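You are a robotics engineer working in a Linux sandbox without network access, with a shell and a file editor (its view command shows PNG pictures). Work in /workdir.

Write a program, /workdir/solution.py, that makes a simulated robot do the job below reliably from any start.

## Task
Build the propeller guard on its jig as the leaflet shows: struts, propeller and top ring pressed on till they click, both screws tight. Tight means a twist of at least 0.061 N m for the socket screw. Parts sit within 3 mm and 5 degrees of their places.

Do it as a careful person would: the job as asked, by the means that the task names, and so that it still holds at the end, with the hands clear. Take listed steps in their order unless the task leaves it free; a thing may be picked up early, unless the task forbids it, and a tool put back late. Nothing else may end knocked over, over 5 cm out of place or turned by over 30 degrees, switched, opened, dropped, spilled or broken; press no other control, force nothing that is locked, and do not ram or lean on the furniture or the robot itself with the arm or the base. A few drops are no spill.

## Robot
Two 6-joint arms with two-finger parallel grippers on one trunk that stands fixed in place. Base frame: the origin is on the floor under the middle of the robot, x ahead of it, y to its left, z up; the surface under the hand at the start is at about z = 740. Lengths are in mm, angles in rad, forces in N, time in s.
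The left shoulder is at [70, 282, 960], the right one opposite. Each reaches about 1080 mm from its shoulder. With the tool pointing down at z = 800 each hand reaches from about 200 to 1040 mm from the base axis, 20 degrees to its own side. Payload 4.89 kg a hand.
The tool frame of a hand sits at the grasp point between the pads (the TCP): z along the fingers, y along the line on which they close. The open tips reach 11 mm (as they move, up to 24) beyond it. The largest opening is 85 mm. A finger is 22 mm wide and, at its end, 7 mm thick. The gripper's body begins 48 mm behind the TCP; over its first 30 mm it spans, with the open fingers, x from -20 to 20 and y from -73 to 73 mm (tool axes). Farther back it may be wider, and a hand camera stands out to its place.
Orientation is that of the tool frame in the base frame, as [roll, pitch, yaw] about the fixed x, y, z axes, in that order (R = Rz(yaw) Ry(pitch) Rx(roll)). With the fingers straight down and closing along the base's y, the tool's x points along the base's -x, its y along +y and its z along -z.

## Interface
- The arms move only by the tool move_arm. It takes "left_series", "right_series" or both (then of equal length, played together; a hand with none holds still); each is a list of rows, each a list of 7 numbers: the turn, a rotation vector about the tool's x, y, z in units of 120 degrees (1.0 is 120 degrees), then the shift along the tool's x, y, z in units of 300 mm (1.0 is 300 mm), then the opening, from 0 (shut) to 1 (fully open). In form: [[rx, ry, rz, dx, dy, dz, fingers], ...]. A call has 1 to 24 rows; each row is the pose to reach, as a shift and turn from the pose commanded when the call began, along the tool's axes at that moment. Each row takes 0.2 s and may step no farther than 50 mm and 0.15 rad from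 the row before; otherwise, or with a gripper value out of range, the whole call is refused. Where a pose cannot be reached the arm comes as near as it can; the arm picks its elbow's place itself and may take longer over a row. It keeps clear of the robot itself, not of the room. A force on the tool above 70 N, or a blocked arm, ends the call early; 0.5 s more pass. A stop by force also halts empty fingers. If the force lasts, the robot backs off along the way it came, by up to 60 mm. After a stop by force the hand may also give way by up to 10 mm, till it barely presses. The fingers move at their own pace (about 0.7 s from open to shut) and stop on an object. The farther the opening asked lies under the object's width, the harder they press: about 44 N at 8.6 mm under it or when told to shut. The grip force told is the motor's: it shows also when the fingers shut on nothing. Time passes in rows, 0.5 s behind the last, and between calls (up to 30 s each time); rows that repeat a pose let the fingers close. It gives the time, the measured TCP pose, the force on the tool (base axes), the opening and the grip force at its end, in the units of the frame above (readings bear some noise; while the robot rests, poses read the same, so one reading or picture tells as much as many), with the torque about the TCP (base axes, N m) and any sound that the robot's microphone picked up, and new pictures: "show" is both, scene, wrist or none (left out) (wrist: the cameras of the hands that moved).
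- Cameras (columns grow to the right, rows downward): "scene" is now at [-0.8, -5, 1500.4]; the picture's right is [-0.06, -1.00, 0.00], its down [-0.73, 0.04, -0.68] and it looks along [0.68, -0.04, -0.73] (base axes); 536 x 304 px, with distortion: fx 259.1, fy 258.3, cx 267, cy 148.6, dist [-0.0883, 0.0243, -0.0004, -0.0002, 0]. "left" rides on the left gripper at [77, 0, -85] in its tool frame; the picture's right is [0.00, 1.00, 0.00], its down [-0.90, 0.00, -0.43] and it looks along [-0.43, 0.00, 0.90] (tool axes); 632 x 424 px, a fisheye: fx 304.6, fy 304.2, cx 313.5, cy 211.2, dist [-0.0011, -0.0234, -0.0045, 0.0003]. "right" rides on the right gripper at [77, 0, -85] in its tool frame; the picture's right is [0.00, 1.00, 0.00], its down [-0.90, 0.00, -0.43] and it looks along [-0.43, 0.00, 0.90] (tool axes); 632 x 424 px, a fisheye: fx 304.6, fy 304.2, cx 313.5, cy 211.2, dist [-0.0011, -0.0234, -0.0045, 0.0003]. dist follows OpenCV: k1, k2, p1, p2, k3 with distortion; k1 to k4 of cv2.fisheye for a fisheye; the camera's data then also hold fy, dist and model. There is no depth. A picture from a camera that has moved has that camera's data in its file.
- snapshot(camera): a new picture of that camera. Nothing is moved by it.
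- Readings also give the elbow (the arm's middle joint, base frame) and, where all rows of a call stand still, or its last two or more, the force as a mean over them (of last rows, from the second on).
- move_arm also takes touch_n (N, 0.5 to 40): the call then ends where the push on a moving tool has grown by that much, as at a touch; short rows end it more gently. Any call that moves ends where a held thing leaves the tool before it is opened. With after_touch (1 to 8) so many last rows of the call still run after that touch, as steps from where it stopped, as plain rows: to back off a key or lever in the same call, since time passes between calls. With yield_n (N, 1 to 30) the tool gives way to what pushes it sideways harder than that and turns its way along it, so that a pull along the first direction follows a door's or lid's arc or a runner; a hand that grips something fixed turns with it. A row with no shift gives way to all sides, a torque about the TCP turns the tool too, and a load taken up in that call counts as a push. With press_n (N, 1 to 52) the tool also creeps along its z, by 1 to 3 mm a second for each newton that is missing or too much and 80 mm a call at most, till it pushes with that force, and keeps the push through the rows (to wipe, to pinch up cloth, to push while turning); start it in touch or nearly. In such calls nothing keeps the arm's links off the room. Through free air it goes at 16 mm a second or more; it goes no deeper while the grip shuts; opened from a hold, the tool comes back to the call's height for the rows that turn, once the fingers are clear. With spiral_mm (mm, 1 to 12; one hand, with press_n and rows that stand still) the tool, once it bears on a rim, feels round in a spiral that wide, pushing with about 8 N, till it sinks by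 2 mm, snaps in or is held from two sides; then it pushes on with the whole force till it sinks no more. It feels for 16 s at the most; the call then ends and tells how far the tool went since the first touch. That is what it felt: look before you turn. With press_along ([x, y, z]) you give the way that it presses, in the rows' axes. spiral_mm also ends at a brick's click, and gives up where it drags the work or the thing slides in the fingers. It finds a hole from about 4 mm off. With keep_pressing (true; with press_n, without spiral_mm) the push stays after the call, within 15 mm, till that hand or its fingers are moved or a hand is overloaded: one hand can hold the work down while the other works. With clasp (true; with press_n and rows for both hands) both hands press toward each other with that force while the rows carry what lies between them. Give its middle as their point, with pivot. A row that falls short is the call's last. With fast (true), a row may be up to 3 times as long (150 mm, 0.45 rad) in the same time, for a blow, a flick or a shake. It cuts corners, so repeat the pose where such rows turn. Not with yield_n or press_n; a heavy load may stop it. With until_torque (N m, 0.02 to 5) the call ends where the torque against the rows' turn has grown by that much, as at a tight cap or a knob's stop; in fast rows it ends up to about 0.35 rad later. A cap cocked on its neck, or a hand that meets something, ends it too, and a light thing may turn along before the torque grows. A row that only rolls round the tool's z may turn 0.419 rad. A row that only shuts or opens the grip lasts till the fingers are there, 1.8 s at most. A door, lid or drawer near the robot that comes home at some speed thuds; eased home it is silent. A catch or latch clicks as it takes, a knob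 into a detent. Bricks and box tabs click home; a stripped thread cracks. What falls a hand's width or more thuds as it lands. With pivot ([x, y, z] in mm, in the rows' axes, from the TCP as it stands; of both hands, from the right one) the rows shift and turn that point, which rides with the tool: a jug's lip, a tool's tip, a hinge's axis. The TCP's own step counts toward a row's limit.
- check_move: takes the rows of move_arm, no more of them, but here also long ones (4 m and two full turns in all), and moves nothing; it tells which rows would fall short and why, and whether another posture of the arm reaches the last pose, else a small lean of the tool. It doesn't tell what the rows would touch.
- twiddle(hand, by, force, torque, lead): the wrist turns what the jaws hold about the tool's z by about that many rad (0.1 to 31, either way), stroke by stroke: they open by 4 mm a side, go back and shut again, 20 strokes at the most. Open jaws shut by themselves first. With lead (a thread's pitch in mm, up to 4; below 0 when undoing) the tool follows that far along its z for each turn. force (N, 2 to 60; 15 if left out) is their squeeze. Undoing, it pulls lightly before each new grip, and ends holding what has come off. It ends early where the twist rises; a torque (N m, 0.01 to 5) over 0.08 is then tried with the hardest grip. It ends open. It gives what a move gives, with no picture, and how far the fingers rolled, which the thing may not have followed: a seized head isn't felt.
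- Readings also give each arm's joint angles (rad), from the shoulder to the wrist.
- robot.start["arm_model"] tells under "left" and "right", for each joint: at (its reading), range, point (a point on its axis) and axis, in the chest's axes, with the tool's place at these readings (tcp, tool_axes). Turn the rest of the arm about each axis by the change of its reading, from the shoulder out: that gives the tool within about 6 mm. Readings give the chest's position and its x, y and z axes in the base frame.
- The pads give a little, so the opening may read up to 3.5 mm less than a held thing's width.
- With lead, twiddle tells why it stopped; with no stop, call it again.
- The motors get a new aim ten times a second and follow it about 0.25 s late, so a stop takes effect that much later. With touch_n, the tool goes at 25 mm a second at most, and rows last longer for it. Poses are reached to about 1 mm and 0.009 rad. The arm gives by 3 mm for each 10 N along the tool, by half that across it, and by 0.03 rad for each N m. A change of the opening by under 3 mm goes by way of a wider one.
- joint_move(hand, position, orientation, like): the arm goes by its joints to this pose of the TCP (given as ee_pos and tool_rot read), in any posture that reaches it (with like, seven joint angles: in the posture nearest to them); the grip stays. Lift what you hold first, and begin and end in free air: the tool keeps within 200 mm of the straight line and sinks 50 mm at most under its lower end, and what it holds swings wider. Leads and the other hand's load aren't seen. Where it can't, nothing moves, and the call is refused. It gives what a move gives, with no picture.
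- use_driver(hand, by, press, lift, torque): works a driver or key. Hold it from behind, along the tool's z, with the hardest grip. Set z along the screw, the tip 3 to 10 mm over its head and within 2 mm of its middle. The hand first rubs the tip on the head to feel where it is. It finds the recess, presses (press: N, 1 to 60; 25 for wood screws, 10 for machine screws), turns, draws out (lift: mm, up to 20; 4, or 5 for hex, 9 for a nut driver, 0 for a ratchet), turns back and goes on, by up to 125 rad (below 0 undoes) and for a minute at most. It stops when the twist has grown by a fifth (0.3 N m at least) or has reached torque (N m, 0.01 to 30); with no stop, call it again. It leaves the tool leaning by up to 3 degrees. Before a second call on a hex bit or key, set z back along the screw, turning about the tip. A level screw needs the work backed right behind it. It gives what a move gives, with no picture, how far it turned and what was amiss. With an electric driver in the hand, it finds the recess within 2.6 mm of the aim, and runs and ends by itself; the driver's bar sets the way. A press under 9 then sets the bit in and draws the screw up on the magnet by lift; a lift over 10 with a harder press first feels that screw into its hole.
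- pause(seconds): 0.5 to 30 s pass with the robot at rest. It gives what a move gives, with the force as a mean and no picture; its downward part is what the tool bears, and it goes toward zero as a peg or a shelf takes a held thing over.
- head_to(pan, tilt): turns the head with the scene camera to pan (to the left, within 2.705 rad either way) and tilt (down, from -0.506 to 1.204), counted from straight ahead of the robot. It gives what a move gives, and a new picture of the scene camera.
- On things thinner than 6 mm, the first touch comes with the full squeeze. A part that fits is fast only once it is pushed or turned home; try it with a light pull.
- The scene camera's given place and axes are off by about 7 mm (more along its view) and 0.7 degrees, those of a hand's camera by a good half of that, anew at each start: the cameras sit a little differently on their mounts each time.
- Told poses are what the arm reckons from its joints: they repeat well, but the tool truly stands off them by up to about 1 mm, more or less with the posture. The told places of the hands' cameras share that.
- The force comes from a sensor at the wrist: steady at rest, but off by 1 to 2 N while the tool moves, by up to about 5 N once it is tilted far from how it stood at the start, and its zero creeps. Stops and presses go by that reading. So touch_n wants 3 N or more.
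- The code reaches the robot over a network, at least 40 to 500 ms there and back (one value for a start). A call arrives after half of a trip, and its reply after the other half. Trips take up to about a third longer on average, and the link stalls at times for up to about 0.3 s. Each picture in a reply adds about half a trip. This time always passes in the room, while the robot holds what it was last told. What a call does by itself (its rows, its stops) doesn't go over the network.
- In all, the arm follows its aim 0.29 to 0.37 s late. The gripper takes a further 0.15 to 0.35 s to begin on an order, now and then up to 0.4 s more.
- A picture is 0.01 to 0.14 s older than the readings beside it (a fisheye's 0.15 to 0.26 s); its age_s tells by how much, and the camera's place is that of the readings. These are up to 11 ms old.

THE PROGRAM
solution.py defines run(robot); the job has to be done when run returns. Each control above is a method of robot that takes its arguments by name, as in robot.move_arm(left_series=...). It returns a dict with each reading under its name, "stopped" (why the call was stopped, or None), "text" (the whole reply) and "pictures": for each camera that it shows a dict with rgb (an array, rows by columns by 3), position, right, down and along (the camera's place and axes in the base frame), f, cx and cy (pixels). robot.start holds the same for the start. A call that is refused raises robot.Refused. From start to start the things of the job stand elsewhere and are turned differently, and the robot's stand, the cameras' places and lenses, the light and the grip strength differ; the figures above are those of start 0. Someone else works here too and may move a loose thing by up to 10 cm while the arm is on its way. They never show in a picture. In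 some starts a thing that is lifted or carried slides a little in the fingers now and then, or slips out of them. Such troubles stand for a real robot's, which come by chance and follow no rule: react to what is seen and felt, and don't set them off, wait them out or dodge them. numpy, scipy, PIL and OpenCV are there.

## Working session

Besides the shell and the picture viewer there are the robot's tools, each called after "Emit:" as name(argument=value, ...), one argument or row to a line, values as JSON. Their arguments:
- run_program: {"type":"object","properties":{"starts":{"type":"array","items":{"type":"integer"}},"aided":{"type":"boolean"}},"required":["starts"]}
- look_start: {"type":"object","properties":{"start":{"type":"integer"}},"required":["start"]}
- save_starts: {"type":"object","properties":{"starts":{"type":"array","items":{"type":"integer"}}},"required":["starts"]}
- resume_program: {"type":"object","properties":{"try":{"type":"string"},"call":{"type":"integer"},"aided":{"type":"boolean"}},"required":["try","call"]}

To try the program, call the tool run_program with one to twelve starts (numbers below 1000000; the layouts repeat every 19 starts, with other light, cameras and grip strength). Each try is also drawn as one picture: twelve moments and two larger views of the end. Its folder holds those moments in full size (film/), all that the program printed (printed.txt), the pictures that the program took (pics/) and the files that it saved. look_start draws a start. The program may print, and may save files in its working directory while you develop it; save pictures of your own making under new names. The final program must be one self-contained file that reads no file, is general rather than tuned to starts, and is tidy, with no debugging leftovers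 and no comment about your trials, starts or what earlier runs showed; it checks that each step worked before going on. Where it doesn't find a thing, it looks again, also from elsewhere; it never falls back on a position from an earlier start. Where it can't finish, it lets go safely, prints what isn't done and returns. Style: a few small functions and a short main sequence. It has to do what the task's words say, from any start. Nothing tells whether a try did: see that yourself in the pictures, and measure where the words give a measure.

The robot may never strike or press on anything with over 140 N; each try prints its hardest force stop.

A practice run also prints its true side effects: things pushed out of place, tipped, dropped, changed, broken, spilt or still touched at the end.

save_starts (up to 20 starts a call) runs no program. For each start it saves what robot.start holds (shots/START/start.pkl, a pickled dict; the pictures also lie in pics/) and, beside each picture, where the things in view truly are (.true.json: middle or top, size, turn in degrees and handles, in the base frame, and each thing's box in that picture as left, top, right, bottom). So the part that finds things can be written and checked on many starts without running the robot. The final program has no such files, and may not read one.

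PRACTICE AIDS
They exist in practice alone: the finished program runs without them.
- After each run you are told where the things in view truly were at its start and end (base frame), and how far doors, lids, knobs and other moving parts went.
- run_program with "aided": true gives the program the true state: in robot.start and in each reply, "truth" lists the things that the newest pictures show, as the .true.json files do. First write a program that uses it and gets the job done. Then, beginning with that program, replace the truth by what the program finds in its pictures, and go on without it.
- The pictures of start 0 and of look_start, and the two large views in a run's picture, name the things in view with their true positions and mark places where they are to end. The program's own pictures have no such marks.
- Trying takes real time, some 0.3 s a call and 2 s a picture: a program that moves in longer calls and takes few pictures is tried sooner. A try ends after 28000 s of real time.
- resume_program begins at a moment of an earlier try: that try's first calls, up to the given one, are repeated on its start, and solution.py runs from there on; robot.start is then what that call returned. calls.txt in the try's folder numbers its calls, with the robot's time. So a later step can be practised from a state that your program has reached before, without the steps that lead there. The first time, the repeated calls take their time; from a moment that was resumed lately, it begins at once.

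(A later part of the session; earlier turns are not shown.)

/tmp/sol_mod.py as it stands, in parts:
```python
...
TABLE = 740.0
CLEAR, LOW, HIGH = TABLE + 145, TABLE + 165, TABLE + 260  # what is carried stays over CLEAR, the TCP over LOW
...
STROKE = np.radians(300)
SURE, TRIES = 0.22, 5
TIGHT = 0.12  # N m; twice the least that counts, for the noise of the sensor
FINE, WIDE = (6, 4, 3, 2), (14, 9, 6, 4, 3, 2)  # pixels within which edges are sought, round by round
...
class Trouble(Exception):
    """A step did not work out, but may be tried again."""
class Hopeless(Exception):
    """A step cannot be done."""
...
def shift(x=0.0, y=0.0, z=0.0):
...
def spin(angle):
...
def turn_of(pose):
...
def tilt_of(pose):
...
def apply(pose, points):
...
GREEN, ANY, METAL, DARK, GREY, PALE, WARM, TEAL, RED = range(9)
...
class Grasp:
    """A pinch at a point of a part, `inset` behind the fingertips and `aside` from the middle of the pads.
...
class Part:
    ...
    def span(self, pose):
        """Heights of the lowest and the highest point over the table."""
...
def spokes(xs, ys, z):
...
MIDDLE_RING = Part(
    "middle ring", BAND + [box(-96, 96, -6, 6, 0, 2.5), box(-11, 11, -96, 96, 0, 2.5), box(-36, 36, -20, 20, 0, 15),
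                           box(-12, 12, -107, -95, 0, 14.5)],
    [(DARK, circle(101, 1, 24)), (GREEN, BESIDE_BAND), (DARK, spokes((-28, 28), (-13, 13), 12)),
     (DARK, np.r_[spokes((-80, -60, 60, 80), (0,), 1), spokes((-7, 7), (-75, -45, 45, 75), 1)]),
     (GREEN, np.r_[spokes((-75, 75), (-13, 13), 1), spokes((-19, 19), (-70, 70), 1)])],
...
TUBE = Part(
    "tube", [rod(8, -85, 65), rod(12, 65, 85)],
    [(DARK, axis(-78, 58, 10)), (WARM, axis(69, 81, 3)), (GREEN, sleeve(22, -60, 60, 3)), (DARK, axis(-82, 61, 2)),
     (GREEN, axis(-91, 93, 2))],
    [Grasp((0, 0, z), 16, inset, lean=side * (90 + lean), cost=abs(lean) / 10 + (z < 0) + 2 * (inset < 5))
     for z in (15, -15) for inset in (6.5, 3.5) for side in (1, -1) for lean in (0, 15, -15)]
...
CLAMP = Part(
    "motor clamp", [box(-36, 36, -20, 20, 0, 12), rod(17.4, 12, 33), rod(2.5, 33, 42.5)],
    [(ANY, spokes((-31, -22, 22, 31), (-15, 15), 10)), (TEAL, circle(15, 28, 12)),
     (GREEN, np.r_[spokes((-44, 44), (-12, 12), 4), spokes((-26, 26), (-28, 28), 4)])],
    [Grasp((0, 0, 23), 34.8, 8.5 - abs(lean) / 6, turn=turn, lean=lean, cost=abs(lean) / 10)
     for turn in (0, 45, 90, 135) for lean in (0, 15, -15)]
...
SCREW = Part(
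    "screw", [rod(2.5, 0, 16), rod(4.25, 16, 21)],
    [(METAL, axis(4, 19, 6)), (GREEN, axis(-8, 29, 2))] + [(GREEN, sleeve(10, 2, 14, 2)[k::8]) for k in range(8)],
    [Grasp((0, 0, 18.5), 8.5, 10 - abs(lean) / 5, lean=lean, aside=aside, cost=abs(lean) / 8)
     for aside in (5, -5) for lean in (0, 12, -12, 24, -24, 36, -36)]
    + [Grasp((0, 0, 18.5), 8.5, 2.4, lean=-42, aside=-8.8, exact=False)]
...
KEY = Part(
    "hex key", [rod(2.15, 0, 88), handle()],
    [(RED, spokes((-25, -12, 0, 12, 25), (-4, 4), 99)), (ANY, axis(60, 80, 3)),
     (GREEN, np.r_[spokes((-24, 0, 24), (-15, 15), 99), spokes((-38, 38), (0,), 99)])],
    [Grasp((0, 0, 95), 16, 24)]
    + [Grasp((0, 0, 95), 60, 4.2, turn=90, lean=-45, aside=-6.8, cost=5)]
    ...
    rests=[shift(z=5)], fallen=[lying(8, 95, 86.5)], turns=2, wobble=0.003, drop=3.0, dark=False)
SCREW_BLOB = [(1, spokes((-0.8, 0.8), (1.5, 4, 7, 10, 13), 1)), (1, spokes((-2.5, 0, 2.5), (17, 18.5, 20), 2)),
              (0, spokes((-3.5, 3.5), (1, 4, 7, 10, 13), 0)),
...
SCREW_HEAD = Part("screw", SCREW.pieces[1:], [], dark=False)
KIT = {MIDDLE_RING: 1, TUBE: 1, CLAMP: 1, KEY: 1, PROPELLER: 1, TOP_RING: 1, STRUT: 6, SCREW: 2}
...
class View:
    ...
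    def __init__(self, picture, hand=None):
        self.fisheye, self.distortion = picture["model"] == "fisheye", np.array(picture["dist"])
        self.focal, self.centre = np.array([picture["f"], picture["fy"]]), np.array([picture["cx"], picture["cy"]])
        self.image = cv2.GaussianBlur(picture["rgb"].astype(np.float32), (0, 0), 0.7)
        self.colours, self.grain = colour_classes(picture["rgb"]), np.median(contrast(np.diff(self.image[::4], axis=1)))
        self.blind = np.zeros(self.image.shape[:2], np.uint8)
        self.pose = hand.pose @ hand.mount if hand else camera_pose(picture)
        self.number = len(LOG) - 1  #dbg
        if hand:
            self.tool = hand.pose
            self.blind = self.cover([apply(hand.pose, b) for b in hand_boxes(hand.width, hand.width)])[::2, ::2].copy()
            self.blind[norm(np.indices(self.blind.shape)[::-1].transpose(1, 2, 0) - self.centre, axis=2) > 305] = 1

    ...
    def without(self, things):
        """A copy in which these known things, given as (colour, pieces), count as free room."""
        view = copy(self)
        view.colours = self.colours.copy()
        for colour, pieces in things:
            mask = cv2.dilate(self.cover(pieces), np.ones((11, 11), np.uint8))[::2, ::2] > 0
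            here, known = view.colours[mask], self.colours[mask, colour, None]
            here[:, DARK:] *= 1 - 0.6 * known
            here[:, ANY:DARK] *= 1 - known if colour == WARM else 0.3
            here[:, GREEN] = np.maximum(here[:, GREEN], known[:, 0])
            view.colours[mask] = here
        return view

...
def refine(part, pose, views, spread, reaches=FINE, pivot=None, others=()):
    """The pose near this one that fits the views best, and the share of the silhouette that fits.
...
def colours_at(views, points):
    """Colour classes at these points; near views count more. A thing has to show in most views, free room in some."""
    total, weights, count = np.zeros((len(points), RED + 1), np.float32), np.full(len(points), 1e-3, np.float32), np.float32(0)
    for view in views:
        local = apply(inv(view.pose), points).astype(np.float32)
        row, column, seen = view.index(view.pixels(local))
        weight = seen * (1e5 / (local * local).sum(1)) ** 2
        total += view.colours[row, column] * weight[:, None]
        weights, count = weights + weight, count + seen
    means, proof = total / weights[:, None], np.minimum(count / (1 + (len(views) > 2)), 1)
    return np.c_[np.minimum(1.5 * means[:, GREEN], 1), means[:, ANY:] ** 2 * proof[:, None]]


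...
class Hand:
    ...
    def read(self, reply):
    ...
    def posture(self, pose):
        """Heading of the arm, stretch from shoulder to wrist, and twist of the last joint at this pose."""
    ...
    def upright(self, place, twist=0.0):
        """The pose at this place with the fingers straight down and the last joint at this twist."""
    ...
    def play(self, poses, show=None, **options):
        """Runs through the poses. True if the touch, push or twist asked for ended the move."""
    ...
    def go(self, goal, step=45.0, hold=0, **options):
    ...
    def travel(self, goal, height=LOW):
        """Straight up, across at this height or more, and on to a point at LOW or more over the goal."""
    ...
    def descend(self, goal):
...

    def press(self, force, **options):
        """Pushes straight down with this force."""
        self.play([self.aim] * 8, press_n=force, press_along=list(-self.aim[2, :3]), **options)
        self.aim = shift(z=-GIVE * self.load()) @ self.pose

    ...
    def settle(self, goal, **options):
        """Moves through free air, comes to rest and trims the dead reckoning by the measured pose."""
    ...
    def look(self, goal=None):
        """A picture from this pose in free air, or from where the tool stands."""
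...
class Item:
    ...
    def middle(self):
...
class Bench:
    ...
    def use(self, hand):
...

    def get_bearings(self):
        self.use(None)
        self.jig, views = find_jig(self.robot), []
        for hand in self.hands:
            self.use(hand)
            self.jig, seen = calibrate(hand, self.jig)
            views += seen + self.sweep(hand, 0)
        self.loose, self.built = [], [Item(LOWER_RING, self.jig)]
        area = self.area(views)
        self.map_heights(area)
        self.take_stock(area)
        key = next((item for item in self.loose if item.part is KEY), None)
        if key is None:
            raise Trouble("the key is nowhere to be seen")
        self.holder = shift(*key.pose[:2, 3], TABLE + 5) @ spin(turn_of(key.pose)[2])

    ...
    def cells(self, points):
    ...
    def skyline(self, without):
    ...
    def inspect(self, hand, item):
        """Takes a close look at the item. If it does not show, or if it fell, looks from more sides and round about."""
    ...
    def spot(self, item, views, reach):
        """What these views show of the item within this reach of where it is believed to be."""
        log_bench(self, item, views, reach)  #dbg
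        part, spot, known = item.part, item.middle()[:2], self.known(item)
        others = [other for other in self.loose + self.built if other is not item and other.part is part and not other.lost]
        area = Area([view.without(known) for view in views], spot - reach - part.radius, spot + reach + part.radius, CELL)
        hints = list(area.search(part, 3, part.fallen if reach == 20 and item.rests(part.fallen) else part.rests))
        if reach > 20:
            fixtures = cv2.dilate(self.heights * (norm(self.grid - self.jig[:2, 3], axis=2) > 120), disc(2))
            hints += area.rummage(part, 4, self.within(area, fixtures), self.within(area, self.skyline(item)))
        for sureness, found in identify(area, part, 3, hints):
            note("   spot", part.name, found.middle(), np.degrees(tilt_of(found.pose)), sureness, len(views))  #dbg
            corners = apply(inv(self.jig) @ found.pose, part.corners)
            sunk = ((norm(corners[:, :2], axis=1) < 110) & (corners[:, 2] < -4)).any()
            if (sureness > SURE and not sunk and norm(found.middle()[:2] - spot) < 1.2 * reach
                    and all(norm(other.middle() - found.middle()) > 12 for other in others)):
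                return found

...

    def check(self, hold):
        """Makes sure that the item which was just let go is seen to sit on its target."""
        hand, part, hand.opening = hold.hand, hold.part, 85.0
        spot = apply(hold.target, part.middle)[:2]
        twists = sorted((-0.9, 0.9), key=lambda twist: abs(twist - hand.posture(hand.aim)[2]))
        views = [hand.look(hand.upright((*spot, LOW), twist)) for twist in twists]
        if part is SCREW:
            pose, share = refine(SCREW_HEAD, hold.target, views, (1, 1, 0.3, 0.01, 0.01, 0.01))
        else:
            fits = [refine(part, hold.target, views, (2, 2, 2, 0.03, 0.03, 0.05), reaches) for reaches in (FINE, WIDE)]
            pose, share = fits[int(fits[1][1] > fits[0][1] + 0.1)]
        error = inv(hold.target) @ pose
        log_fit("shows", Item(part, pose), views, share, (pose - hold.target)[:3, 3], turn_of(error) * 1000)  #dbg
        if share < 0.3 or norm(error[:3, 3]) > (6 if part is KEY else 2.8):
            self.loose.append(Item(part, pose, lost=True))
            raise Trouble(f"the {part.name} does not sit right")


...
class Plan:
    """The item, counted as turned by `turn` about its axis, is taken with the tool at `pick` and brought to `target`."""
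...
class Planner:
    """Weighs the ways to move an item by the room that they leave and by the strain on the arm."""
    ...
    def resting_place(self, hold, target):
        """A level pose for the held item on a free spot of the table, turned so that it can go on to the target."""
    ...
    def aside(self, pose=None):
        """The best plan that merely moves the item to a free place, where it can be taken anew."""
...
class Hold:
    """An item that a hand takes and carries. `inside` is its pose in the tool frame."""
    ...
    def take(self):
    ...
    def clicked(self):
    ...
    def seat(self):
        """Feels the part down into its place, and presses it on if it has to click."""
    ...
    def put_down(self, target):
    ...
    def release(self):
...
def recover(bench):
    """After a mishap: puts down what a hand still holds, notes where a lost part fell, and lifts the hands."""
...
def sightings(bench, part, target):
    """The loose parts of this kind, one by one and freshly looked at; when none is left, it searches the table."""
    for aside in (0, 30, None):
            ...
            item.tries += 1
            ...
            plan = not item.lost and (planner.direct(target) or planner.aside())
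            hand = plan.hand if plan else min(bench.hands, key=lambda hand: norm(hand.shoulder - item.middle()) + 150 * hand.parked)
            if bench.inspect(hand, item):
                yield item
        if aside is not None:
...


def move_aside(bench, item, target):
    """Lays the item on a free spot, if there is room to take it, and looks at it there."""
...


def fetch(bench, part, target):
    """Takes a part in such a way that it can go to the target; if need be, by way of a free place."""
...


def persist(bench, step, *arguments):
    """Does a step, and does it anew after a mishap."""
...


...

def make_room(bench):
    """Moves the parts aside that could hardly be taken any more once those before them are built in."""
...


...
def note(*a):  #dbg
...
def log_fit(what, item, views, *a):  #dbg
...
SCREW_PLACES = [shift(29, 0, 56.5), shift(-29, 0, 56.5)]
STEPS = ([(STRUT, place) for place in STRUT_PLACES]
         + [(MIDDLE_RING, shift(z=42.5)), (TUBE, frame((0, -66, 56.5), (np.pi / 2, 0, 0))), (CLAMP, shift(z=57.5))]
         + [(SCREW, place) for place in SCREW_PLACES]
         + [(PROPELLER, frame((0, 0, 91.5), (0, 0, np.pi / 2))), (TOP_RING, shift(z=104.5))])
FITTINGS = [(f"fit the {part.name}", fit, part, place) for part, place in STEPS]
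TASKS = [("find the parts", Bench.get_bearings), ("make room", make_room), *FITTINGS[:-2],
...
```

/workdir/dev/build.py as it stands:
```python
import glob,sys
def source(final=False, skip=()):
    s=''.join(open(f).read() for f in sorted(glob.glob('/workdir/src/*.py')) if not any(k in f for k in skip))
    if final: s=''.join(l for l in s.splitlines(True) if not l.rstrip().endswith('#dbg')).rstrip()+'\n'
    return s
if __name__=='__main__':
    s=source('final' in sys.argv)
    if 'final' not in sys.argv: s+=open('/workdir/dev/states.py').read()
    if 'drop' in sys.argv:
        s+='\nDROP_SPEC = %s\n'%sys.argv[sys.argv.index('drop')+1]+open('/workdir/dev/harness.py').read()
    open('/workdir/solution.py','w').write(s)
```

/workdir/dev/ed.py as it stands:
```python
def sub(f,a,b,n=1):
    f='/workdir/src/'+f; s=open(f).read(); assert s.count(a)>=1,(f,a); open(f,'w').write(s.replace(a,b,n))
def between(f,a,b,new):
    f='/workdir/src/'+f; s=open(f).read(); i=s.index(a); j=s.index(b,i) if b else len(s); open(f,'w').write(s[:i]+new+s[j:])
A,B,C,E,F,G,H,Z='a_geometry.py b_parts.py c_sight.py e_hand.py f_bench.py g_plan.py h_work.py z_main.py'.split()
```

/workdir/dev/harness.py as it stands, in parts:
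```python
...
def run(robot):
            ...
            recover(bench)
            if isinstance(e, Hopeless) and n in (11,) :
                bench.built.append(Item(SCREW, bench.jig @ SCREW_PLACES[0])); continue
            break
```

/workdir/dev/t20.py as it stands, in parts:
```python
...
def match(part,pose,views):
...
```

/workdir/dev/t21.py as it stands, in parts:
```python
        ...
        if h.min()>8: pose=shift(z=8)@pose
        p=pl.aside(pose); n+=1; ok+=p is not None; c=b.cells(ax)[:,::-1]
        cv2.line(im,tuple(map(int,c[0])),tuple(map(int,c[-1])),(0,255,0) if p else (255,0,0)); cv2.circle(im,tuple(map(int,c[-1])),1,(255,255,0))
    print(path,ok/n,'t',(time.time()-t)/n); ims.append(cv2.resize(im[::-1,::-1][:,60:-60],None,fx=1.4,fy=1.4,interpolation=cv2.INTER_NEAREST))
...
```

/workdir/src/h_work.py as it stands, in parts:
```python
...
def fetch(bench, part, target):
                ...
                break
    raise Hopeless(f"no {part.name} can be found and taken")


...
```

View /tmp/m.png

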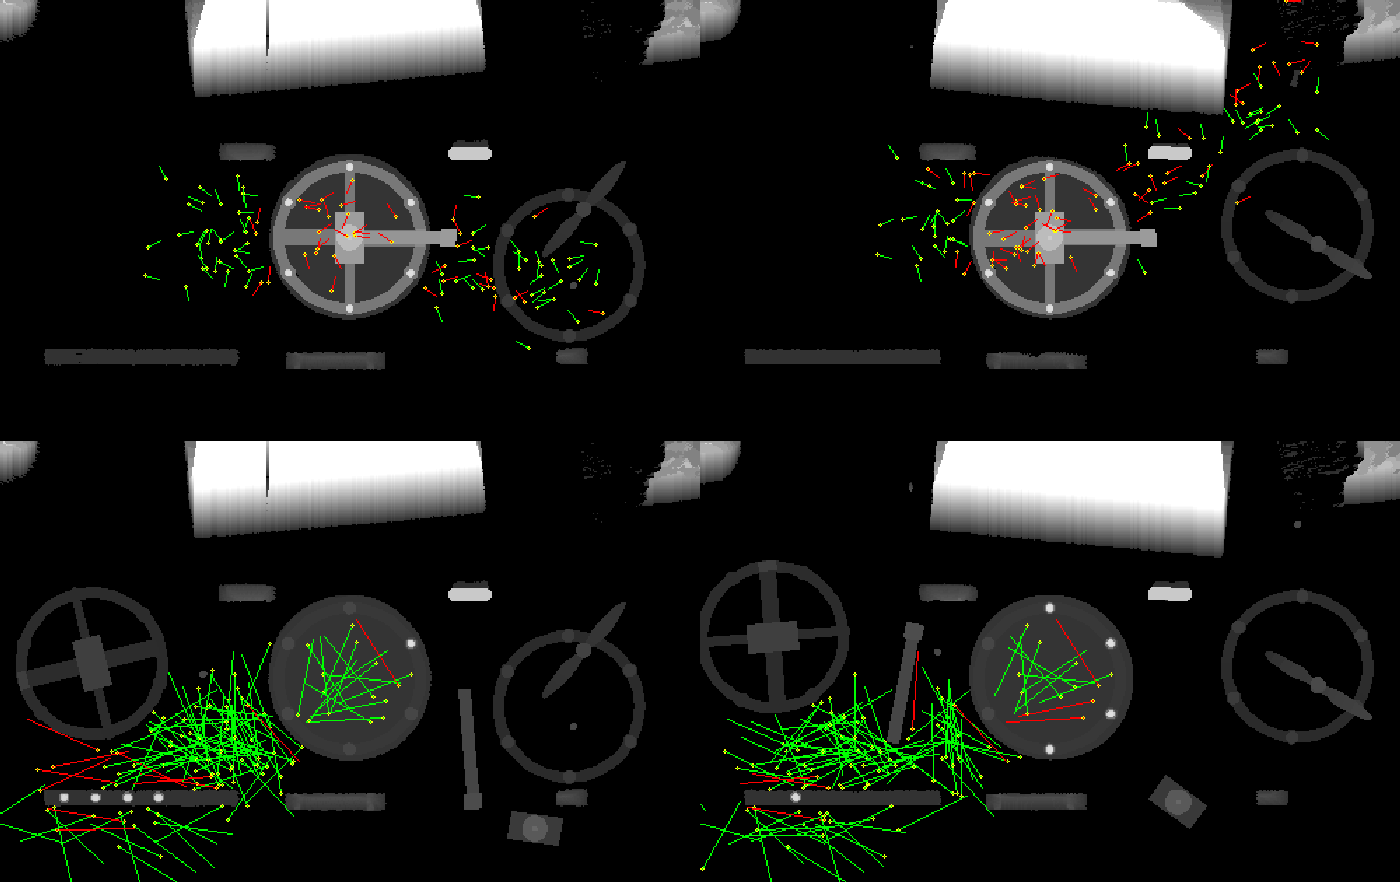

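```bash
cd /workdir/dev; cat > /tmp/x.py <<'E'
from ed import *
sub(C,'''        self.blind = np.zeros(self.image.shape[:2], np.uint8)
''','''        self.blind, self.trust = np.zeros(self.image.shape[:2], np.uint8), np.ones(self.image.shape[:2], np.float32)
''')
between(C,'''        """A copy in which these known''','''            here[:, DARK:]''','''        """A copy in which these known things, given as (colour, pieces), count as free room.
        What they hide is better judged from other views."""
        view = copy(self)
        view.colours, view.trust = self.colours.copy(), self.trust.copy()
        for colour, pieces in things:
            cover = self.cover(pieces)
            if colour != WARM:
                view.trust[cover[::2, ::2] > 0] = 0.1
            mask = cv2.dilate(cover, np.ones((11, 11), np.uint8))[::2, ::2] > 0
            here, known = view.colours[mask], self.colours[mask, colour, None]
''')
sub(C,'weight = seen * (1e5 /','weight = seen * view.trust[row, column] * (1e5 /')
E
python - < /tmp/x.py; python t8.py 035_start46 12; python t8.py 034_start46 41 48 69 73 82;  python t8.py 030_start21 | grep -v aside | cut -c1-90 | awk '/^==/{printf "\n%s |",$0;next} /spot/{s=$0;next} /true/{printf "%s |%s",s,$0}' | sed 's/  */ /g'
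```

```text
== 12 screw [ 742. -159.  895.] 130
   spot screw [ 782.79 -121.28  743.62] 84.0 0.54 4
   true ([783.0, -122.0, 743.0], 83) t 4.3
   aside None
== 41 screw [763.   0. 759.] 130
   spot screw [666.28   0.35 868.27] 29.06 0.39 4
   true ([756.0, 142.0, 743.0], 83) t 3.9
   aside (np.float64(1.7), (0, 0, 18.5), -42)
== 48 screw [648. -27. 752.] 130
   spot screw [777.87  77.13 804.09] 30.8 0.31 4
   spot screw [715.48 101.8  750.51] 0.01 0.26 4
   spot screw [ 777.93 -116.73  754.97] 47.21 0.26 4
== 69 screw [703. -17. 752.] 130
   spot screw [839.61   5.96 814.68] 47.06 0.37 4
   true ([752.0, 219.0, 743.0], 82) t 4.5
   aside (np.float64(6.3), (0, 0, 18.5), 24)
== 73 screw [780.  59. 758.] 130
   spot screw [822.4   96.45 750.52] 0.02 0.39 4
   true ([752.0, 219.0, 743.0], 82) t 4.6
   aside None
== 82 screw [674. -21. 785.] 130
   spot screw [709.32 -98.22 758.5 ] 0.04 0.4 4
   true ([752.0, 219.0, 743.0], 82) t 5.3
   aside None

== 33 strut [443. 33. 940.] 130 | spot strut [497.03 47.27 754.88] 103.21 0.71 4 | true ([497.0, 48.0, 753.0], 101) t 5.8
== 36 strut [ 463. -330. 746.] 20 | spot strut [ 462.75 -329.96 745.99] 91.69 0.54 2 | true ([463.0, -330.0, 746.0], 92) t 1.1
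== 42 strut [ 465. -328. 737.] 20 |
== 47 strut [ 465. -327. 740.] 20 |
== 51 strut [509. -77. 940.] 130 | spot strut [ 501.53 -115.49 753.41] 79.91 0.44 4 | true ([502.0, -115.0, 753.0], 81) t 6.2
== 57 strut [ 465. -327. 738.] 20 |
== 59 strut [ 448. -125. 752.] 20 |
== 64 strut [ 465. -327. 741.] 20 | spot strut [ 462.5 -330.15 745.88] 91.73 0.51 2 | true ([463.0, -330.0, 746.0], 92) t 1.2
== 68 strut [ 714. -150. 941.] 130 | spot strut [ 713.81 -150.29 807.34] 0.09 0.5 4 | true ([714.0, -150.0, 808.0], 0) t 5.8
== 72 strut [ 465. -328. 736.] 20 |
== 74 strut [ 430. -109. 740.] 20 |
== 79 strut [ 465. -328. 736.] 20 |
== 83 strut [ 512. -149. 940.] 130 | spot strut [ 446.86 -131.8 746.02] 91.53 0.25 4 | true ([484.0, -120.0, 757.0], 105) t 6.3
== 86 strut [ 644. -530. 748.] 20 | spot strut [ 644.77 -530.68 745.94] 91.46 0.24 2 | true ([645.0, -530.0, 746.0], 92) t 0.8
== 88 strut [ 430. -112. 741.] 20 |
== 106 strut [ 434. -333. 745.] 20 |
== 108 strut [ 434. -333. 745.] 130 |
== 110 strut [ 464. -330. 746.] 20 | spot strut [ 462.86 -330.6 744.84] 92.17 0.58 2 | true ([463.0, -330.0, 746.0], 92) t 1.1
== 114 strut [ 613. -150. 804.] 130 |
== 118 strut [ 464. -328. 737.] 20 |
== 120 strut [ 429. -139. 750.] 20 |
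== 122 strut [ 429. -139. 750.] 130 | spot strut [ 446.02 -125.38 745.88] 91.36 0.22 4 | true ([512.0, -150.0, 807.0], 0) t 5.3
== 124 strut [ 429. -114. 746.] 20 | spot strut [ 426.45 -113.43 754.11] 91.51 0.28 2 | true ([512.0, -150.0, 807.0], 0) t 1.1
== 142 strut [ 452. -331. 745.] 20 |
== 144 strut [ 452. -331. 745.] 130 |
== 146 strut [ 488. -323. 740.] 20 |
== 148 strut [ 488. -323. 740.] 130 | spot strut [ 462.9 -330.05 745.21] 90.31 0.69 4 | true ([463.0, -330.0, 746.0], 92) t 6.0
== 151 strut [ 463. -329. 746.] 20 |
== 154 strut [543. 70. 745.] 20 | spot strut [541. 70.62 745.96] 91.58 0.42 2 | true ([541.0, 70.0, 746.0], 92) t 1.0
== 158 strut [ 613. -150. 804.] 130 |
== 160 strut [ 428. -112. 745.] 20 | spot strut [ 426.45 -114.01 754.14] 91.34 0.27 2 | true ([512.0, -150.0, 807.0], 0) t 1.2
== 180 strut [ 613. -150. 804.] 130 |
== 182 strut [ 428. -143. 748.] 20 |
== 184 strut [ 428. -143. 748.] 130 |
== 186 strut [ 429. -116. 745.] 20 | spot strut [ 428.88 -113.16 746.08] 91.38 0.32 2 | true ([512.0, -150.0, 807.0], 0) t 1.2
== 188 strut [533. 72. 743.] 20 | spot strut [540.86 69.77 745.51] 92.61 0.51 2 | true ([541.0, 70.0, 746.0], 92) t 1.1
== 191 strut [ 429. -113. 745.] 20 |
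== 195 strut [664. -63. 940.] 130 | spot strut [611.16 -76.56 757.8 ] 97.92 0.63 4 | true ([611.0, -77.0, 758.0], 97) t 5.6
== 199 strut [ 428. -131. 751.] 20 |
== 219 strut [ 613. -150. 804.] 130 |
== 221 strut [ 428. -143. 749.] 20 |
== 223 strut [ 428. -143. 749.] 130 |
== 225 strut [ 429. -115. 744.] 20 | spot strut [ 429.19 -113.55 746.12] 91.45 0.32 2 | true ([512.0, -150.0, 807.0], 0) t 1.1
== 243 strut [ 646. -530. 745.] 20 |
== 247 strut [ 613. -150. 804.] 130 |
== 249 strut [ 429. -123. 750.] 20 | spot strut [ 429.09 -117.42 746.1 ] 91.52 0.32 2 | true ([512.0, -150.0, 807.0], 0) t 1.2
== 256 middle ring [620. 94. 892.] 130 | spot middle ring [620.22 134.14 748.03] 0.08 0.92 4 | true ([620.0, 134.0, 751.0], 0) t 9.2
== 267 tube [ 437. -130. 759.] 20 | spot tube [ 437.47 -130.13 759.76] 90.12 0.76 2 | true ([438.0, -130.0, 760.0], 4) t 0.5
== 270 tube [ 438. -130. 760.] 20 | spot tube [ 437.5 -130.28 759.45] 89.95 0.76 2 | true ([438.0, -130.0, 760.0], 4) t 0.5
== 273 tube [ 437. -130. 760.] 20 | spot tube [ 437.6 -130.11 759.84] 89.99 0.75 2 | true ([438.0, -130.0, 760.0], 4) t 0.5
== 276 tube [ 437. -130. 760.] 20 | spot tube [ 437.54 -130.17 759.53] 90.16 0.76 2 | true ([438.0, -130.0, 760.0], 4) t 0.5
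```

```bash
cd /workdir; cat > /tmp/x.py <<'E'
import re,glob,collections
D=collections.defaultdict(list)
for f in glob.glob('/workdir/runs/03[0135]*/notes.txt')+glob.glob('/workdir/runs/029*/notes.txt'):
    L=open(f).read().splitlines()
    for i,l in enumerate(L):
        m=re.match(r'\[\d+\]\s+spot (.*) \[.*\] (\S+) (\S+) (\d)',l)
        if m and i+3<len(L) and 'plan' in L[i+1] and any(' grip ' in x for x in L[i+2:i+4]): D[m[1],m[4],float(m[2])>20].append(float(m[3]))
for k in sorted(D): print(k,sorted(D[k])[:14],len(D[k]))
E
python /tmp/x.py
```

```text
('hex key', '2', False) [0.65, 0.68, 0.69] 3
('middle ring', '2', False) [0.8, 0.81, 0.84, 0.84] 4
('middle ring', '4', False) [0.56, 0.92] 2
('motor clamp', '2', False) [0.53, 0.58, 0.62] 3
('motor clamp', '4', False) [0.69] 1
('propeller', '2', False) [0.91, 0.92, 0.93, 0.95, 0.95, 0.95, 0.96] 7
('propeller', '4', False) [0.93] 1
('screw', '2', False) [0.28, 0.4, 0.41, 0.47, 0.47, 0.58, 0.62, 0.67, 0.9] 9
('screw', '4', False) [0.91] 1
('strut', '2', False) [0.28, 0.28, 0.29, 0.33, 0.34, 0.34, 0.34, 0.35, 0.36, 0.36, 0.36, 0.37, 0.37, 0.38] 23
('strut', '2', True) [0.49, 0.57] 2
('strut', '4', False) [0.44, 0.6] 2
('strut', '4', True) [0.38, 0.42, 0.5, 0.53, 0.54, 0.56, 0.58, 0.63] 8
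('top ring', '2', False) [0.83, 0.85, 0.85] 3
('top ring', '4', False) [0.87] 1
('tube', '2', True) [0.75, 0.76, 0.78, 0.78, 0.81, 0.83, 0.83, 0.85, 0.87] 9
('tube', '4', True) [0.87] 1
```

```bash
cd /workdir/dev; cp -r ../src src_ctx6_b; cat > /tmp/x.py <<'E'
from ed import *
sub(F,'if (sureness > SURE and not sunk','if (sureness > least and not sunk')
sub(F,'''        if reach > 20:
            fixtures =''','''        least = 0.22 if reach == 20 else 0.45 if part is SCREW else 0.3
        if reach > 20:
            fixtures =''')
sub(A,'SURE, TRIES = 0.22, 5','TRIES = 5')
sub(B,'''SCREW_BLOB = ''','''RAKE = Grasp((0, 0, 0), 0, 0, lean=40, aside=-11)
SCREW_BLOB = ''')
between(F,'    def check(self, hold):',None,'''    def sits(self, hand, item):
        """Whether the item is seen to be where it was put."""
        part, hand.opening = item.part, 85.0
        twists = sorted((-0.9, 0.9), key=lambda twist: abs(twist - hand.posture(hand.aim)[2]))
        poses = [hand.upright((*item.middle()[:2], LOW), twist) for twist in twists]
        hand.travel(poses[0])
        views = [hand.look(pose) for pose in poses]
        if part is SCREW:
            pose, share = refine(SCREW_HEAD, item.pose, views, (1, 1, 0.3, 0.01, 0.01, 0.01))
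        else:
            fits = [refine(part, item.pose, views, (2, 2, 2, 0.03, 0.03, 0.05), reaches) for reaches in (FINE, WIDE)]
            pose, share = fits[int(fits[1][1] > fits[0][1] + 0.1)]
        log_fit("shows", Item(part, pose), views, share, (pose - item.pose)[:3, 3], turn_of(inv(item.pose) @ pose) * 1000)  #dbg
        return share > 0.3 and norm((pose - item.pose)[:3, 3]) < (6 if part is KEY else 2.8)

    def check(self, hold):
        """Makes sure that the item which was just let go sits on its target."""
        if not self.sits(hold.hand, Item(hold.part, hold.target)):
            self.loose.append(Item(hold.part, hold.target, lost=True))
            raise Trouble(f"the {hold.part.name} does not sit right")
''')
sub(F,'''    def get_bearings(self):''','''    def handiest(self, item):
        """The hand that is best placed to look at the item."""
        hand = min(self.hands, key=lambda hand: norm(hand.shoulder - item.middle()) + 150 * hand.parked)
        self.use(hand)
        return hand

    def get_bearings(self):''')
sub(H,'''            hand = plan.hand if plan else min(bench.hands, key=lambda hand: norm(hand.shoulder - item.middle()) + 150 * hand.parked)
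            if bench.inspect(hand, item):''','''            if bench.inspect(plan.hand if plan else bench.handiest(item), item):''')
s=open('/workdir/src/'+G).read()+'''
    def rake(self):
        """The best plan that draws the lying item away from what hems it in, with the edge of the shut fingertips."""
        crowding, plans = gaussian_filter(np.minimum(self.skyline, 60), 12) + 0.01, []
        floor = max(self.item.part.span(self.item.pose)[0], 0)
        for piece, yaw, hand in product(self.item.pieces(), np.arange(12) * np.pi / 6, self.bench.hands):
            heading = shift(*piece.mean(0)[:2], max(piece[:, 2].max(), TABLE + floor + 14)) @ spin(yaw)
            track = tuple(self.bench.cells(apply(heading, spokes(range(0, 40, 4), (0,), 0))).T)
            start, end = (heading @ shift(x) @ RAKE.tool for x in (-7, 28))
            cost = self.cost(hand, RAKE, start) + self.cost(hand, RAKE, end) + 30 * crowding[track][-1] / crowding[track][0]
            if cost < np.inf and self.skyline[track][3:].max() < floor + 4:
                plans.append(Plan(cost, hand, RAKE, 0, start, end))
        return min(plans, key=lambda plan: plan.cost, default=None)
'''
open('/workdir/src/'+G,'w').write(s)
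between(H,'def move_aside(','def fetch(','''def rake(bench, item):
    """Draws a lying item out of a tight spot, if a fingertip can get behind it, and looks where it has got to."""
    plan = tilt_of(item.pose) > 1 and Planner(bench, item).rake()
    note("rake", item.part.name, plan and (plan.cost, plan.pick[:3, 3], (plan.target - plan.pick)[:3, 3]))  #dbg
    if not plan:
        return False
    hand, way = plan.hand, (plan.target - plan.pick)[:3, 3]
    bench.use(hand)
    hand.opening = 0.0
    hand.travel(plan.pick)
    hand.descend(shift(z=8) @ plan.pick)
    hand.settle(hand.aim)
    hand.go(shift(z=-18) @ plan.pick, step=2, touch_n=3)
    hand.press(4, way)
    note("raked", (hand.pose - plan.target)[:3, 3], hand.force - hand.tare)  #dbg
    hand.travel(hand.aim)
    item.pose, item.lost = shift(*way / 2) @ item.pose, True
    return bench.inspect(hand, item)


def move_aside(bench, item, target=None):
    """Lays the item on a free spot, or draws it toward one, and looks at it there. False if there is no room for that."""
    plan = Planner(bench, item).aside()
    if not plan:
        return rake(bench, item)
    hold = Hold(bench, item, plan)
    place = Planner(bench, item).resting_place(hold, target)
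    hold.take().put_down(place)
    return bench.inspect(plan.hand, item)


''')
sub(E,'''    def press(self, force, **options):
        """Pushes straight down with this force."""
        self.play([self.aim] * 8, press_n=force,''','''    def press(self, force, way=(0, 0, 0), **options):
        """Pushes straight down with this force, and meanwhile slides this way."""
        places = np.linspace((0, 0, 0), way, 22 if any(way) else 8)
        self.play([shift(*place) @ self.aim for place in places], press_n=force,''')
between(H,'def persist(','def make_room','''def clear_guard(bench):
    """After a fall: finds the part, gets it out of the guard, and sees whether the parts there still sit.
    Those that merely lie in their places are taken off again if they are in the way."""
    def last_lies_loose():
        return len(bench.built) < 12 and bench.built[-1].part in (MIDDLE_RING, TUBE, CLAMP, SCREW)

    for item in [item for item in bench.loose if item.lost]:
        if bench.inspect(bench.handiest(item), item) and len(bench.built) > 7:
            while item in bench.loose and norm((item.middle() - bench.jig[:3, 3])[:2]) < 112:
                if not move_aside(bench, item) and item in bench.loose:
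                    if not last_lies_loose():
                        break
                    bench.loose.append(bench.built.pop())
                    move_aside(bench, bench.loose[-1], bench.loose[-1].pose)
                item.tries += 1
                if item.tries > 2 * TRIES:
                    break
    while last_lies_loose() and not bench.sits(bench.handiest(bench.built[-1]), bench.built[-1]):
        bench.loose.append(bench.built.pop())
        bench.loose[-1].lost = True


def persist(bench, step, *arguments):
    """Does a step, and does it anew after a mishap."""
    for _ in range(TRIES):
        try:
            if any(item.lost for item in bench.loose):
                clear_guard(bench)
            return step(bench, *arguments)
        except (Trouble, bench.robot.Refused) as trouble:
            print("Trying again:", trouble)
            note("TROUBLE", trouble)  #dbg
            recover(bench)
    raise Hopeless("too many mishaps")


def fit(bench, count):
    """Fits the parts in their order till so many are in, and checks each by its click or by sight."""
    while len(bench.built) <= count:
        part, place = STEPS[len(bench.built) - 1]
        hold = fetch(bench, part, bench.jig @ place)
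        try:
            hold.seat()
        except Trouble:
            if not hold.clicked():
                raise
            hold.release()
        if not hold.clicked():
            bench.check(hold)
        bench.built.append(Item(part, hold.target))
        if sum(item.part is part for item in bench.built) == KIT[part]:
            bench.loose = [item for item in bench.loose if item.part is not part]


''')
sub(Z,'[(f"fit the {part.name}", fit, part, place) for part, place in STEPS]','[(f"fit the {part.name}", fit, count) for count, (part, _) in enumerate(STEPS, 1)]')
E
python - < /tmp/x.py; sed -i 's/p=pl.aside(pose); n+=1; ok+=p is not None;/item.pose=pose; p=pl.aside(pose); r=p or pl.rake(); n+=1; ok+=r is not None;/; s/(0,255,0) if p else (255,0,0))/(0,255,0) if p else (0,160,255) if r else (255,0,0))/' t21.py
python t21.py screw 033_start46/state_10.pkl 033_start55/state_10.pkl; cp /tmp/m.png /tmp/m1.png; python t21.py strut 033_start46/state_2.pkl 033_start55/state_5.pkl; python -c "
import cv2,numpy as np; cv2.imwrite('/tmp/m.png',np.vstack([cv2.imread('/tmp/m1.png'),cv2.imread('/tmp/m.png')]))"
```

```text
033_start46/state_10.pkl 0.74 t 0.15545302391052246
033_start55/state_10.pkl 0.57 t 0.15611986875534056
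033_start46/state_2.pkl 1.0 t 0.0816721773147583
033_start55/state_5.pkl 0.99 t 0.09095699310302735
```

View /tmp/m.png

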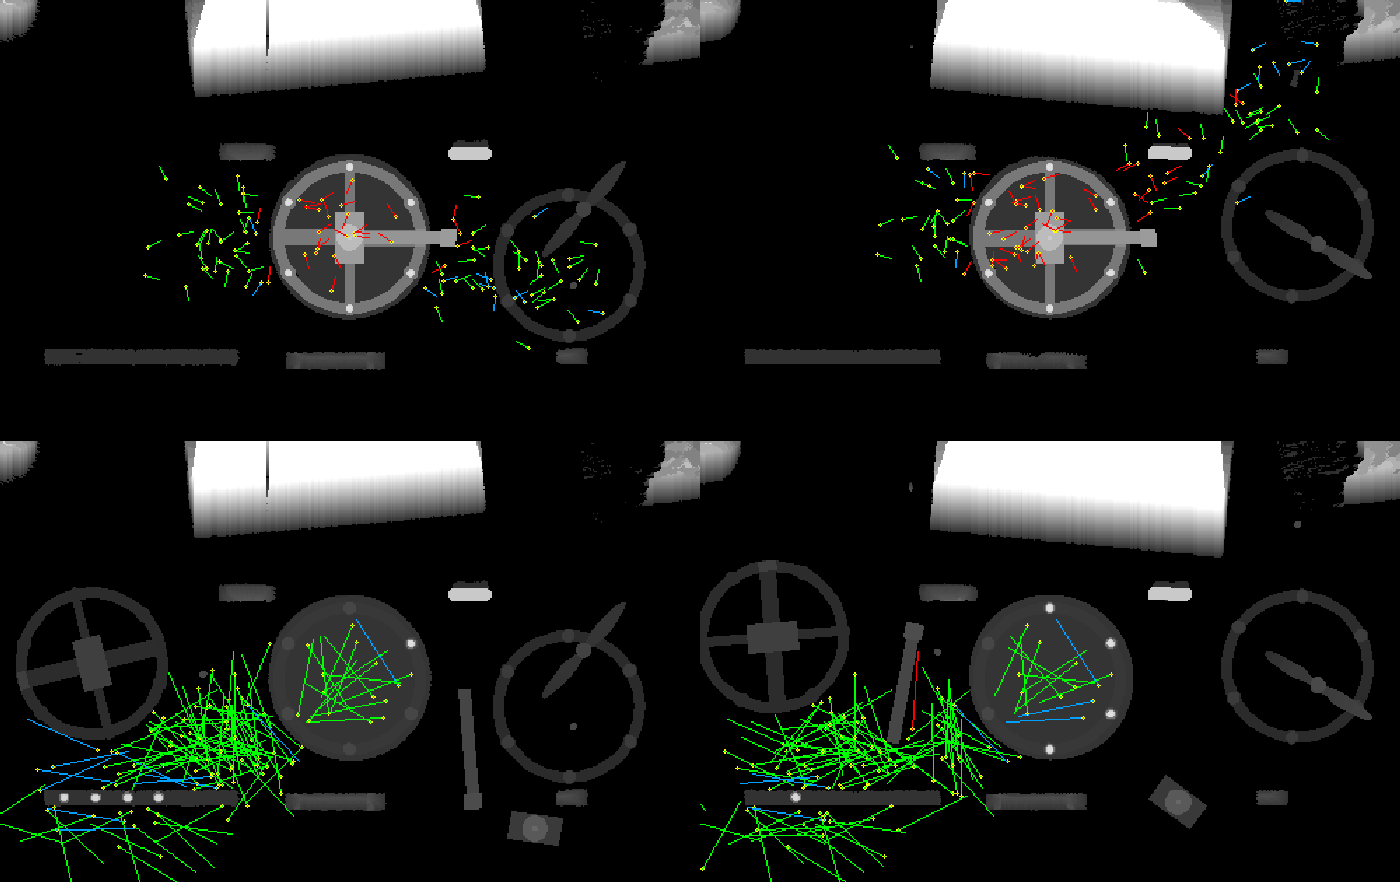

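```bash
cd /workdir/dev; cat > /tmp/x.py <<'E'
from ed import *
between(H,'def clear_guard(','def persist(','''def clear_guard(bench):
    """After a fall: finds the part, gets it out of the guard, and sees whether the parts there still sit."""
    for item in [item for item in bench.loose if item.lost]:
        found = bench.inspect(bench.handiest(item), item) and len(bench.built) > 6
        for _ in range(TRIES):
            found = found and bench.in_guard(item) and move_aside(bench, item)
    while bench.last_is_loose() and not bench.sits(bench.handiest(bench.built[-1]), bench.built[-1]):
        bench.loose.append(bench.built.pop())
        bench.loose[-1].lost = True


''')
sub(H,'''    raise Hopeless(f"no {part.name} can be found and taken")
''','''    if part is SCREW and bench.last_is_loose():
        open_guard(bench)
        raise Trouble("a screw may have fallen into the guard")
    raise Hopeless(f"no {part.name} can be found and taken")
''')
sub(H,'''def fetch(''','''def open_guard(bench):
    """Takes off the parts that merely lie in their places, to get at a screw beneath them."""
    bench.loose = [item for item in bench.loose if item.part is not SCREW]
    while bench.last_is_loose():
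        item = bench.built.pop()
        bench.loose.append(item)
        move_aside(bench, item, item.pose)
    bench.loose.append(Item(SCREW, bench.jig, lost=True))


def fetch(''')
sub(F,'''    def get_bearings(self):''','''    def in_guard(self, item):
        return norm((item.middle() - self.jig[:3, 3])[:2]) < 145

    def last_is_loose(self):
        """Whether the part that was built in last can simply be lifted off again."""
        return 7 < len(self.built) < 12

    def get_bearings(self):''')
s=open('harness.py').read()
s=s.replace('''            if isinstance(e, Hopeless) and n in (11,) :
                bench.built.append(Item(SCREW, bench.jig @ SCREW_PLACES[0])); continue
''','')
open('harness.py','w').write(s)
E
python - < /tmp/x.py; python build.py drop '{"state":"033_start46/state_10.pkl","tasks":[11,12],"steps":{10:[0.05],11:[0.05]},"cap":200}'
```

```text
(no output)
```

Emit:
resume_program(
  try="033_start46",
  call=290,
  aided=true,
)

```text
start 46: the program ran to its end; ended at 1266 s after 200 calls; force stops 0; side effects: none; picture: runs/036_start46/film.png
truly, at the start (base frame, mm): spoked middle ring middle [784.0, 368.0, 751.0], turned 104.0 degrees; carbon arm tube middle [662.0, -170.0, 750.0], turned -176.0 degrees; motor clamp middle [549.0, -265.0, 761.0], turned -8.0 degrees; guard strut middle [593.0, 408.0, 802.0], turned -90.0 degrees; guard strut middle [593.0, 363.0, 802.0], turned -90.0 degrees; guard strut middle [593.0, 318.0, 802.0], turned -90.0 degrees; guard strut middle [593.0, 273.0, 802.0], turned -90.0 degrees; guard strut middle [593.0, 228.0, 802.0], turned -90.0 degrees; guard strut middle [593.0, 183.0, 802.0], turned -90.0 degrees; socket screw middle [770.0, 209.0, 750.0], turned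 164.0 degrees; socket screw middle [771.0, -157.0, 750.0], turned -108.0 degrees; white propeller middle [804.0, -334.0, 749.0], turned -41.0 degrees; top guard ring middle [723.0, -313.0, 747.0], turned -90.0 degrees; red hex key middle [885.0, -172.0, 797.0], turned -90.0 degrees; lower guard ring middle [763.0, 0.0, 754.0], turned -90.0 degrees
truly, at the end (base frame, mm): spoked middle ring middle [763.0, 1.0, 802.0], turned -90.0 degrees; carbon arm tube middle [763.0, -64.0, 805.0], turned -90.0 degrees; motor clamp middle [763.0, 1.0, 827.0], turned 90.0 degrees; guard strut middle [713.0, 88.0, 807.0], turned -115.0 degrees; guard strut middle [814.0, 88.0, 807.0], turned -118.0 degrees; guard strut middle [662.0, 1.0, 807.0], turned -128.0 degrees; guard strut middle [864.0, 1.0, 807.0], turned -113.0 degrees; guard strut middle [713.0, -87.0, 807.0], turned -110.0 degrees; guard strut middle [814.0, -87.0, 807.0], turned -117.0 degrees; socket screw middle [792.0, 1.0, 815.0], turned 147.0 degrees; socket screw middle [720.0, -245.0, 743.0], turned -77.0 degrees; white propeller middle [804.0, -334.0, 749.0], turned -41.0 degrees; top guard ring middle [723.0, -313.0, 747.0], turned -90.0 degrees; red hex key middle [885.0, -172.0, 797.0], turned -90.0 degrees; lower guard ring middle [763.0, 1.0, 754.0], turned -90.0 degrees
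Trying again: dropped on purpose
Trying again: the fingers missed the screw
Trying again: something is in the way
Trying again: something is in the way
Trying again: something is in the way
Trying again: something is in the way
FAILED 12 SystemError('call cap')
```

```bash
cd /workdir; cut -c1-150 $(ls -d runs/* | tail -1)/notes.txt | head -70
```

```text
[0] STATE 10 290
[2]    spot screw [ 694.08 -319.28  750.45] 0.03 0.87 2
[2] plan screw right 2.53 (0, 0, 18.5) 0 0.03 0.0
[3] take screw [ 694.  -319.3  750.4] 0.83 [-0.09  0.03 -0.02]
[3] grip screw 8.2 [1.  0.2 0.3] [ 0.07 -0.35 -0.11]
[3] DROP 10 screw 0.05 [ -27.44 -201.79  168.5 ]
[3] TROUBLE dropped on purpose
[7]    spot screw [ 717.51 -247.13  743.63] 84.0 0.81 4
[9] shows motor clamp [762.8   0.6 826.7] 0.89 [ 0.13  0.1  -0.53] [-5.71 -7.99  2.85]
[11]    spot screw [ 717.5  -246.91  743.65] 84.0 0.64 2
[11] plan screw right 8.84 (0, 0, 18.5) -42 42.0 aside
[12] take screw [ 718.3 -247.   743.7] 1.0 [0.76 0.03 0.  ]
[12] grip screw 0.0 [-0.1 -1.   3.1] [ 0.02 -0.11 -0.09]
[12] TROUBLE the fingers missed the screw
[14]    spot screw [769.85 209.1  750.5 ] 0.03 0.71 2
[14] plan screw left 2.52 (0, 0, 18.5) 0 0.03 0.0
[15] take screw [769.9 209.6 750.5] 0.92 [0.08 0.47 0.02]
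[15] grip screw 8.2 [-0.1 -0.4  0.3] [-0.11 -0.29  0.02]
[16] anchor middle ring [763.7   1.3 798.8] 0.88 [0.82 0.9  0.25] [ 0.24 -0.6   3.3 ]
[16] touch screw True 5.1 [0.3 0.1 0.9] 
[18] shows screw [792.6   1.1 815.4] 0.74 [ 0.73  0.71 -0.07] [-0.27 -0.12 -0.01]
[18] STATE 11 363
[20]    spot screw [ 716.81 -244.74  743.65] 84.0 0.85 2
[20] plan screw right 14.01 (0, 0, 18.5) -84 0.0 aside
[21] take screw [ 717.6 -244.7  743.7] 1.0 [ 0.84 -0.07  0.  ]
[21] TROUBLE something is in the way
[23]    spot screw [ 714.96 -241.51  743.65] 84.0 0.65 2
[23] rake screw (np.float64(16.61881953866492), array([ 712.9 , -242.91,  779.46]), array([-17.5 , -30.31,   0.  ]))
[23] raked [  0.6    0.92 -14.26] [0.6 2.  3.4]
[27]    spot screw [ 716.17 -243.2   743.65] 84.0 0.86 4
[27] plan screw right 17.07 (0, 0, 10.5) 84 0.0 aside
[28] take screw [ 715.7 -242.6  743.6] 1.0 [-0.65  0.89  0.  ]
[28] TROUBLE something is in the way
[30]    spot screw [ 715.53 -243.35  743.65] 84.0 0.7 2
[30] plan screw right 17.07 (0, 0, 10.5) 84 0.0 aside
[31] take screw [ 715.1 -242.8  743.7] 1.0 [-0.56  0.83  0.  ]
[31] TROUBLE something is in the way
[33]    spot screw [ 715.79 -243.39  743.65] 84.0 0.75 2
[33] plan screw right 14.01 (0, 0, 18.5) -84 0.0 aside
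[34] take screw [ 716.8 -242.7  743.7] 1.0 [1.09 0.48 0.  ]
[34] TROUBLE something is in the way
[36]    spot screw [ 713.78 -239.56  743.65] 84.0 0.73 2
[36] rake screw (np.float64(16.977951302660614), array([ 711.83, -241.1 ,  779.46]), array([-17.5 , -30.31,   0.  ]))
[36] raked [  0.57   1.21 -14.46] [1.3 3.1 5.2]
[40]    spot screw [ 712.54 -237.89  743.65] 84.0 0.85 4
[40] rake screw (np.float64(16.341920446442153), array([ 710.62, -239.46,  779.46]), array([-17.5 , -30.31,   0.  ]))
[40] raked [  0.18   0.97 -14.26] [0.5 1.8 3. ]
[44]    spot screw [ 716.61 -240.3   743.65] 84.0 0.7 4
[44] rake screw (np.float64(17.08194776576918), array([ 714.27, -241.15,  779.46]), array([-17.5 , -30.31,   0.  ]))
[44] raked [ -0.07   0.26 -14.26] [1.5 2.1 2.6]
[44] FAILED 12 sed(goal, LOW))
    ~~~~~~~^^^^^^^^^^^^^^^^^^^
  File "solution.py", line 699, in go
    return self.play(self.path(goal, step) + [goal] * hold, **options)
           ~~~~~~~~~^^^^^^^^^^^^^^^^^^^^^^^^^^^^^^^^^^^^^^^^^^^^^^^^^^
  File "solution.py", line 688, in play
    self.read(self.robot.move_arm(**{self.name + "_series": rows}, **options))
              ~~~~~~~~~~~~~~~~~~~^^^^^^^^^^^^^^^^^^^^^^^^^^^^^^^^^^^^^^^^^^^^
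  File "solution.py", line 1562, in g
    if CALLS[0] > CALLS[1]: raise SystemError("call cap")
                            ^^^^^^^^^^^^^^^^^^^^^^^^^^^^^
SystemError: call cap
```

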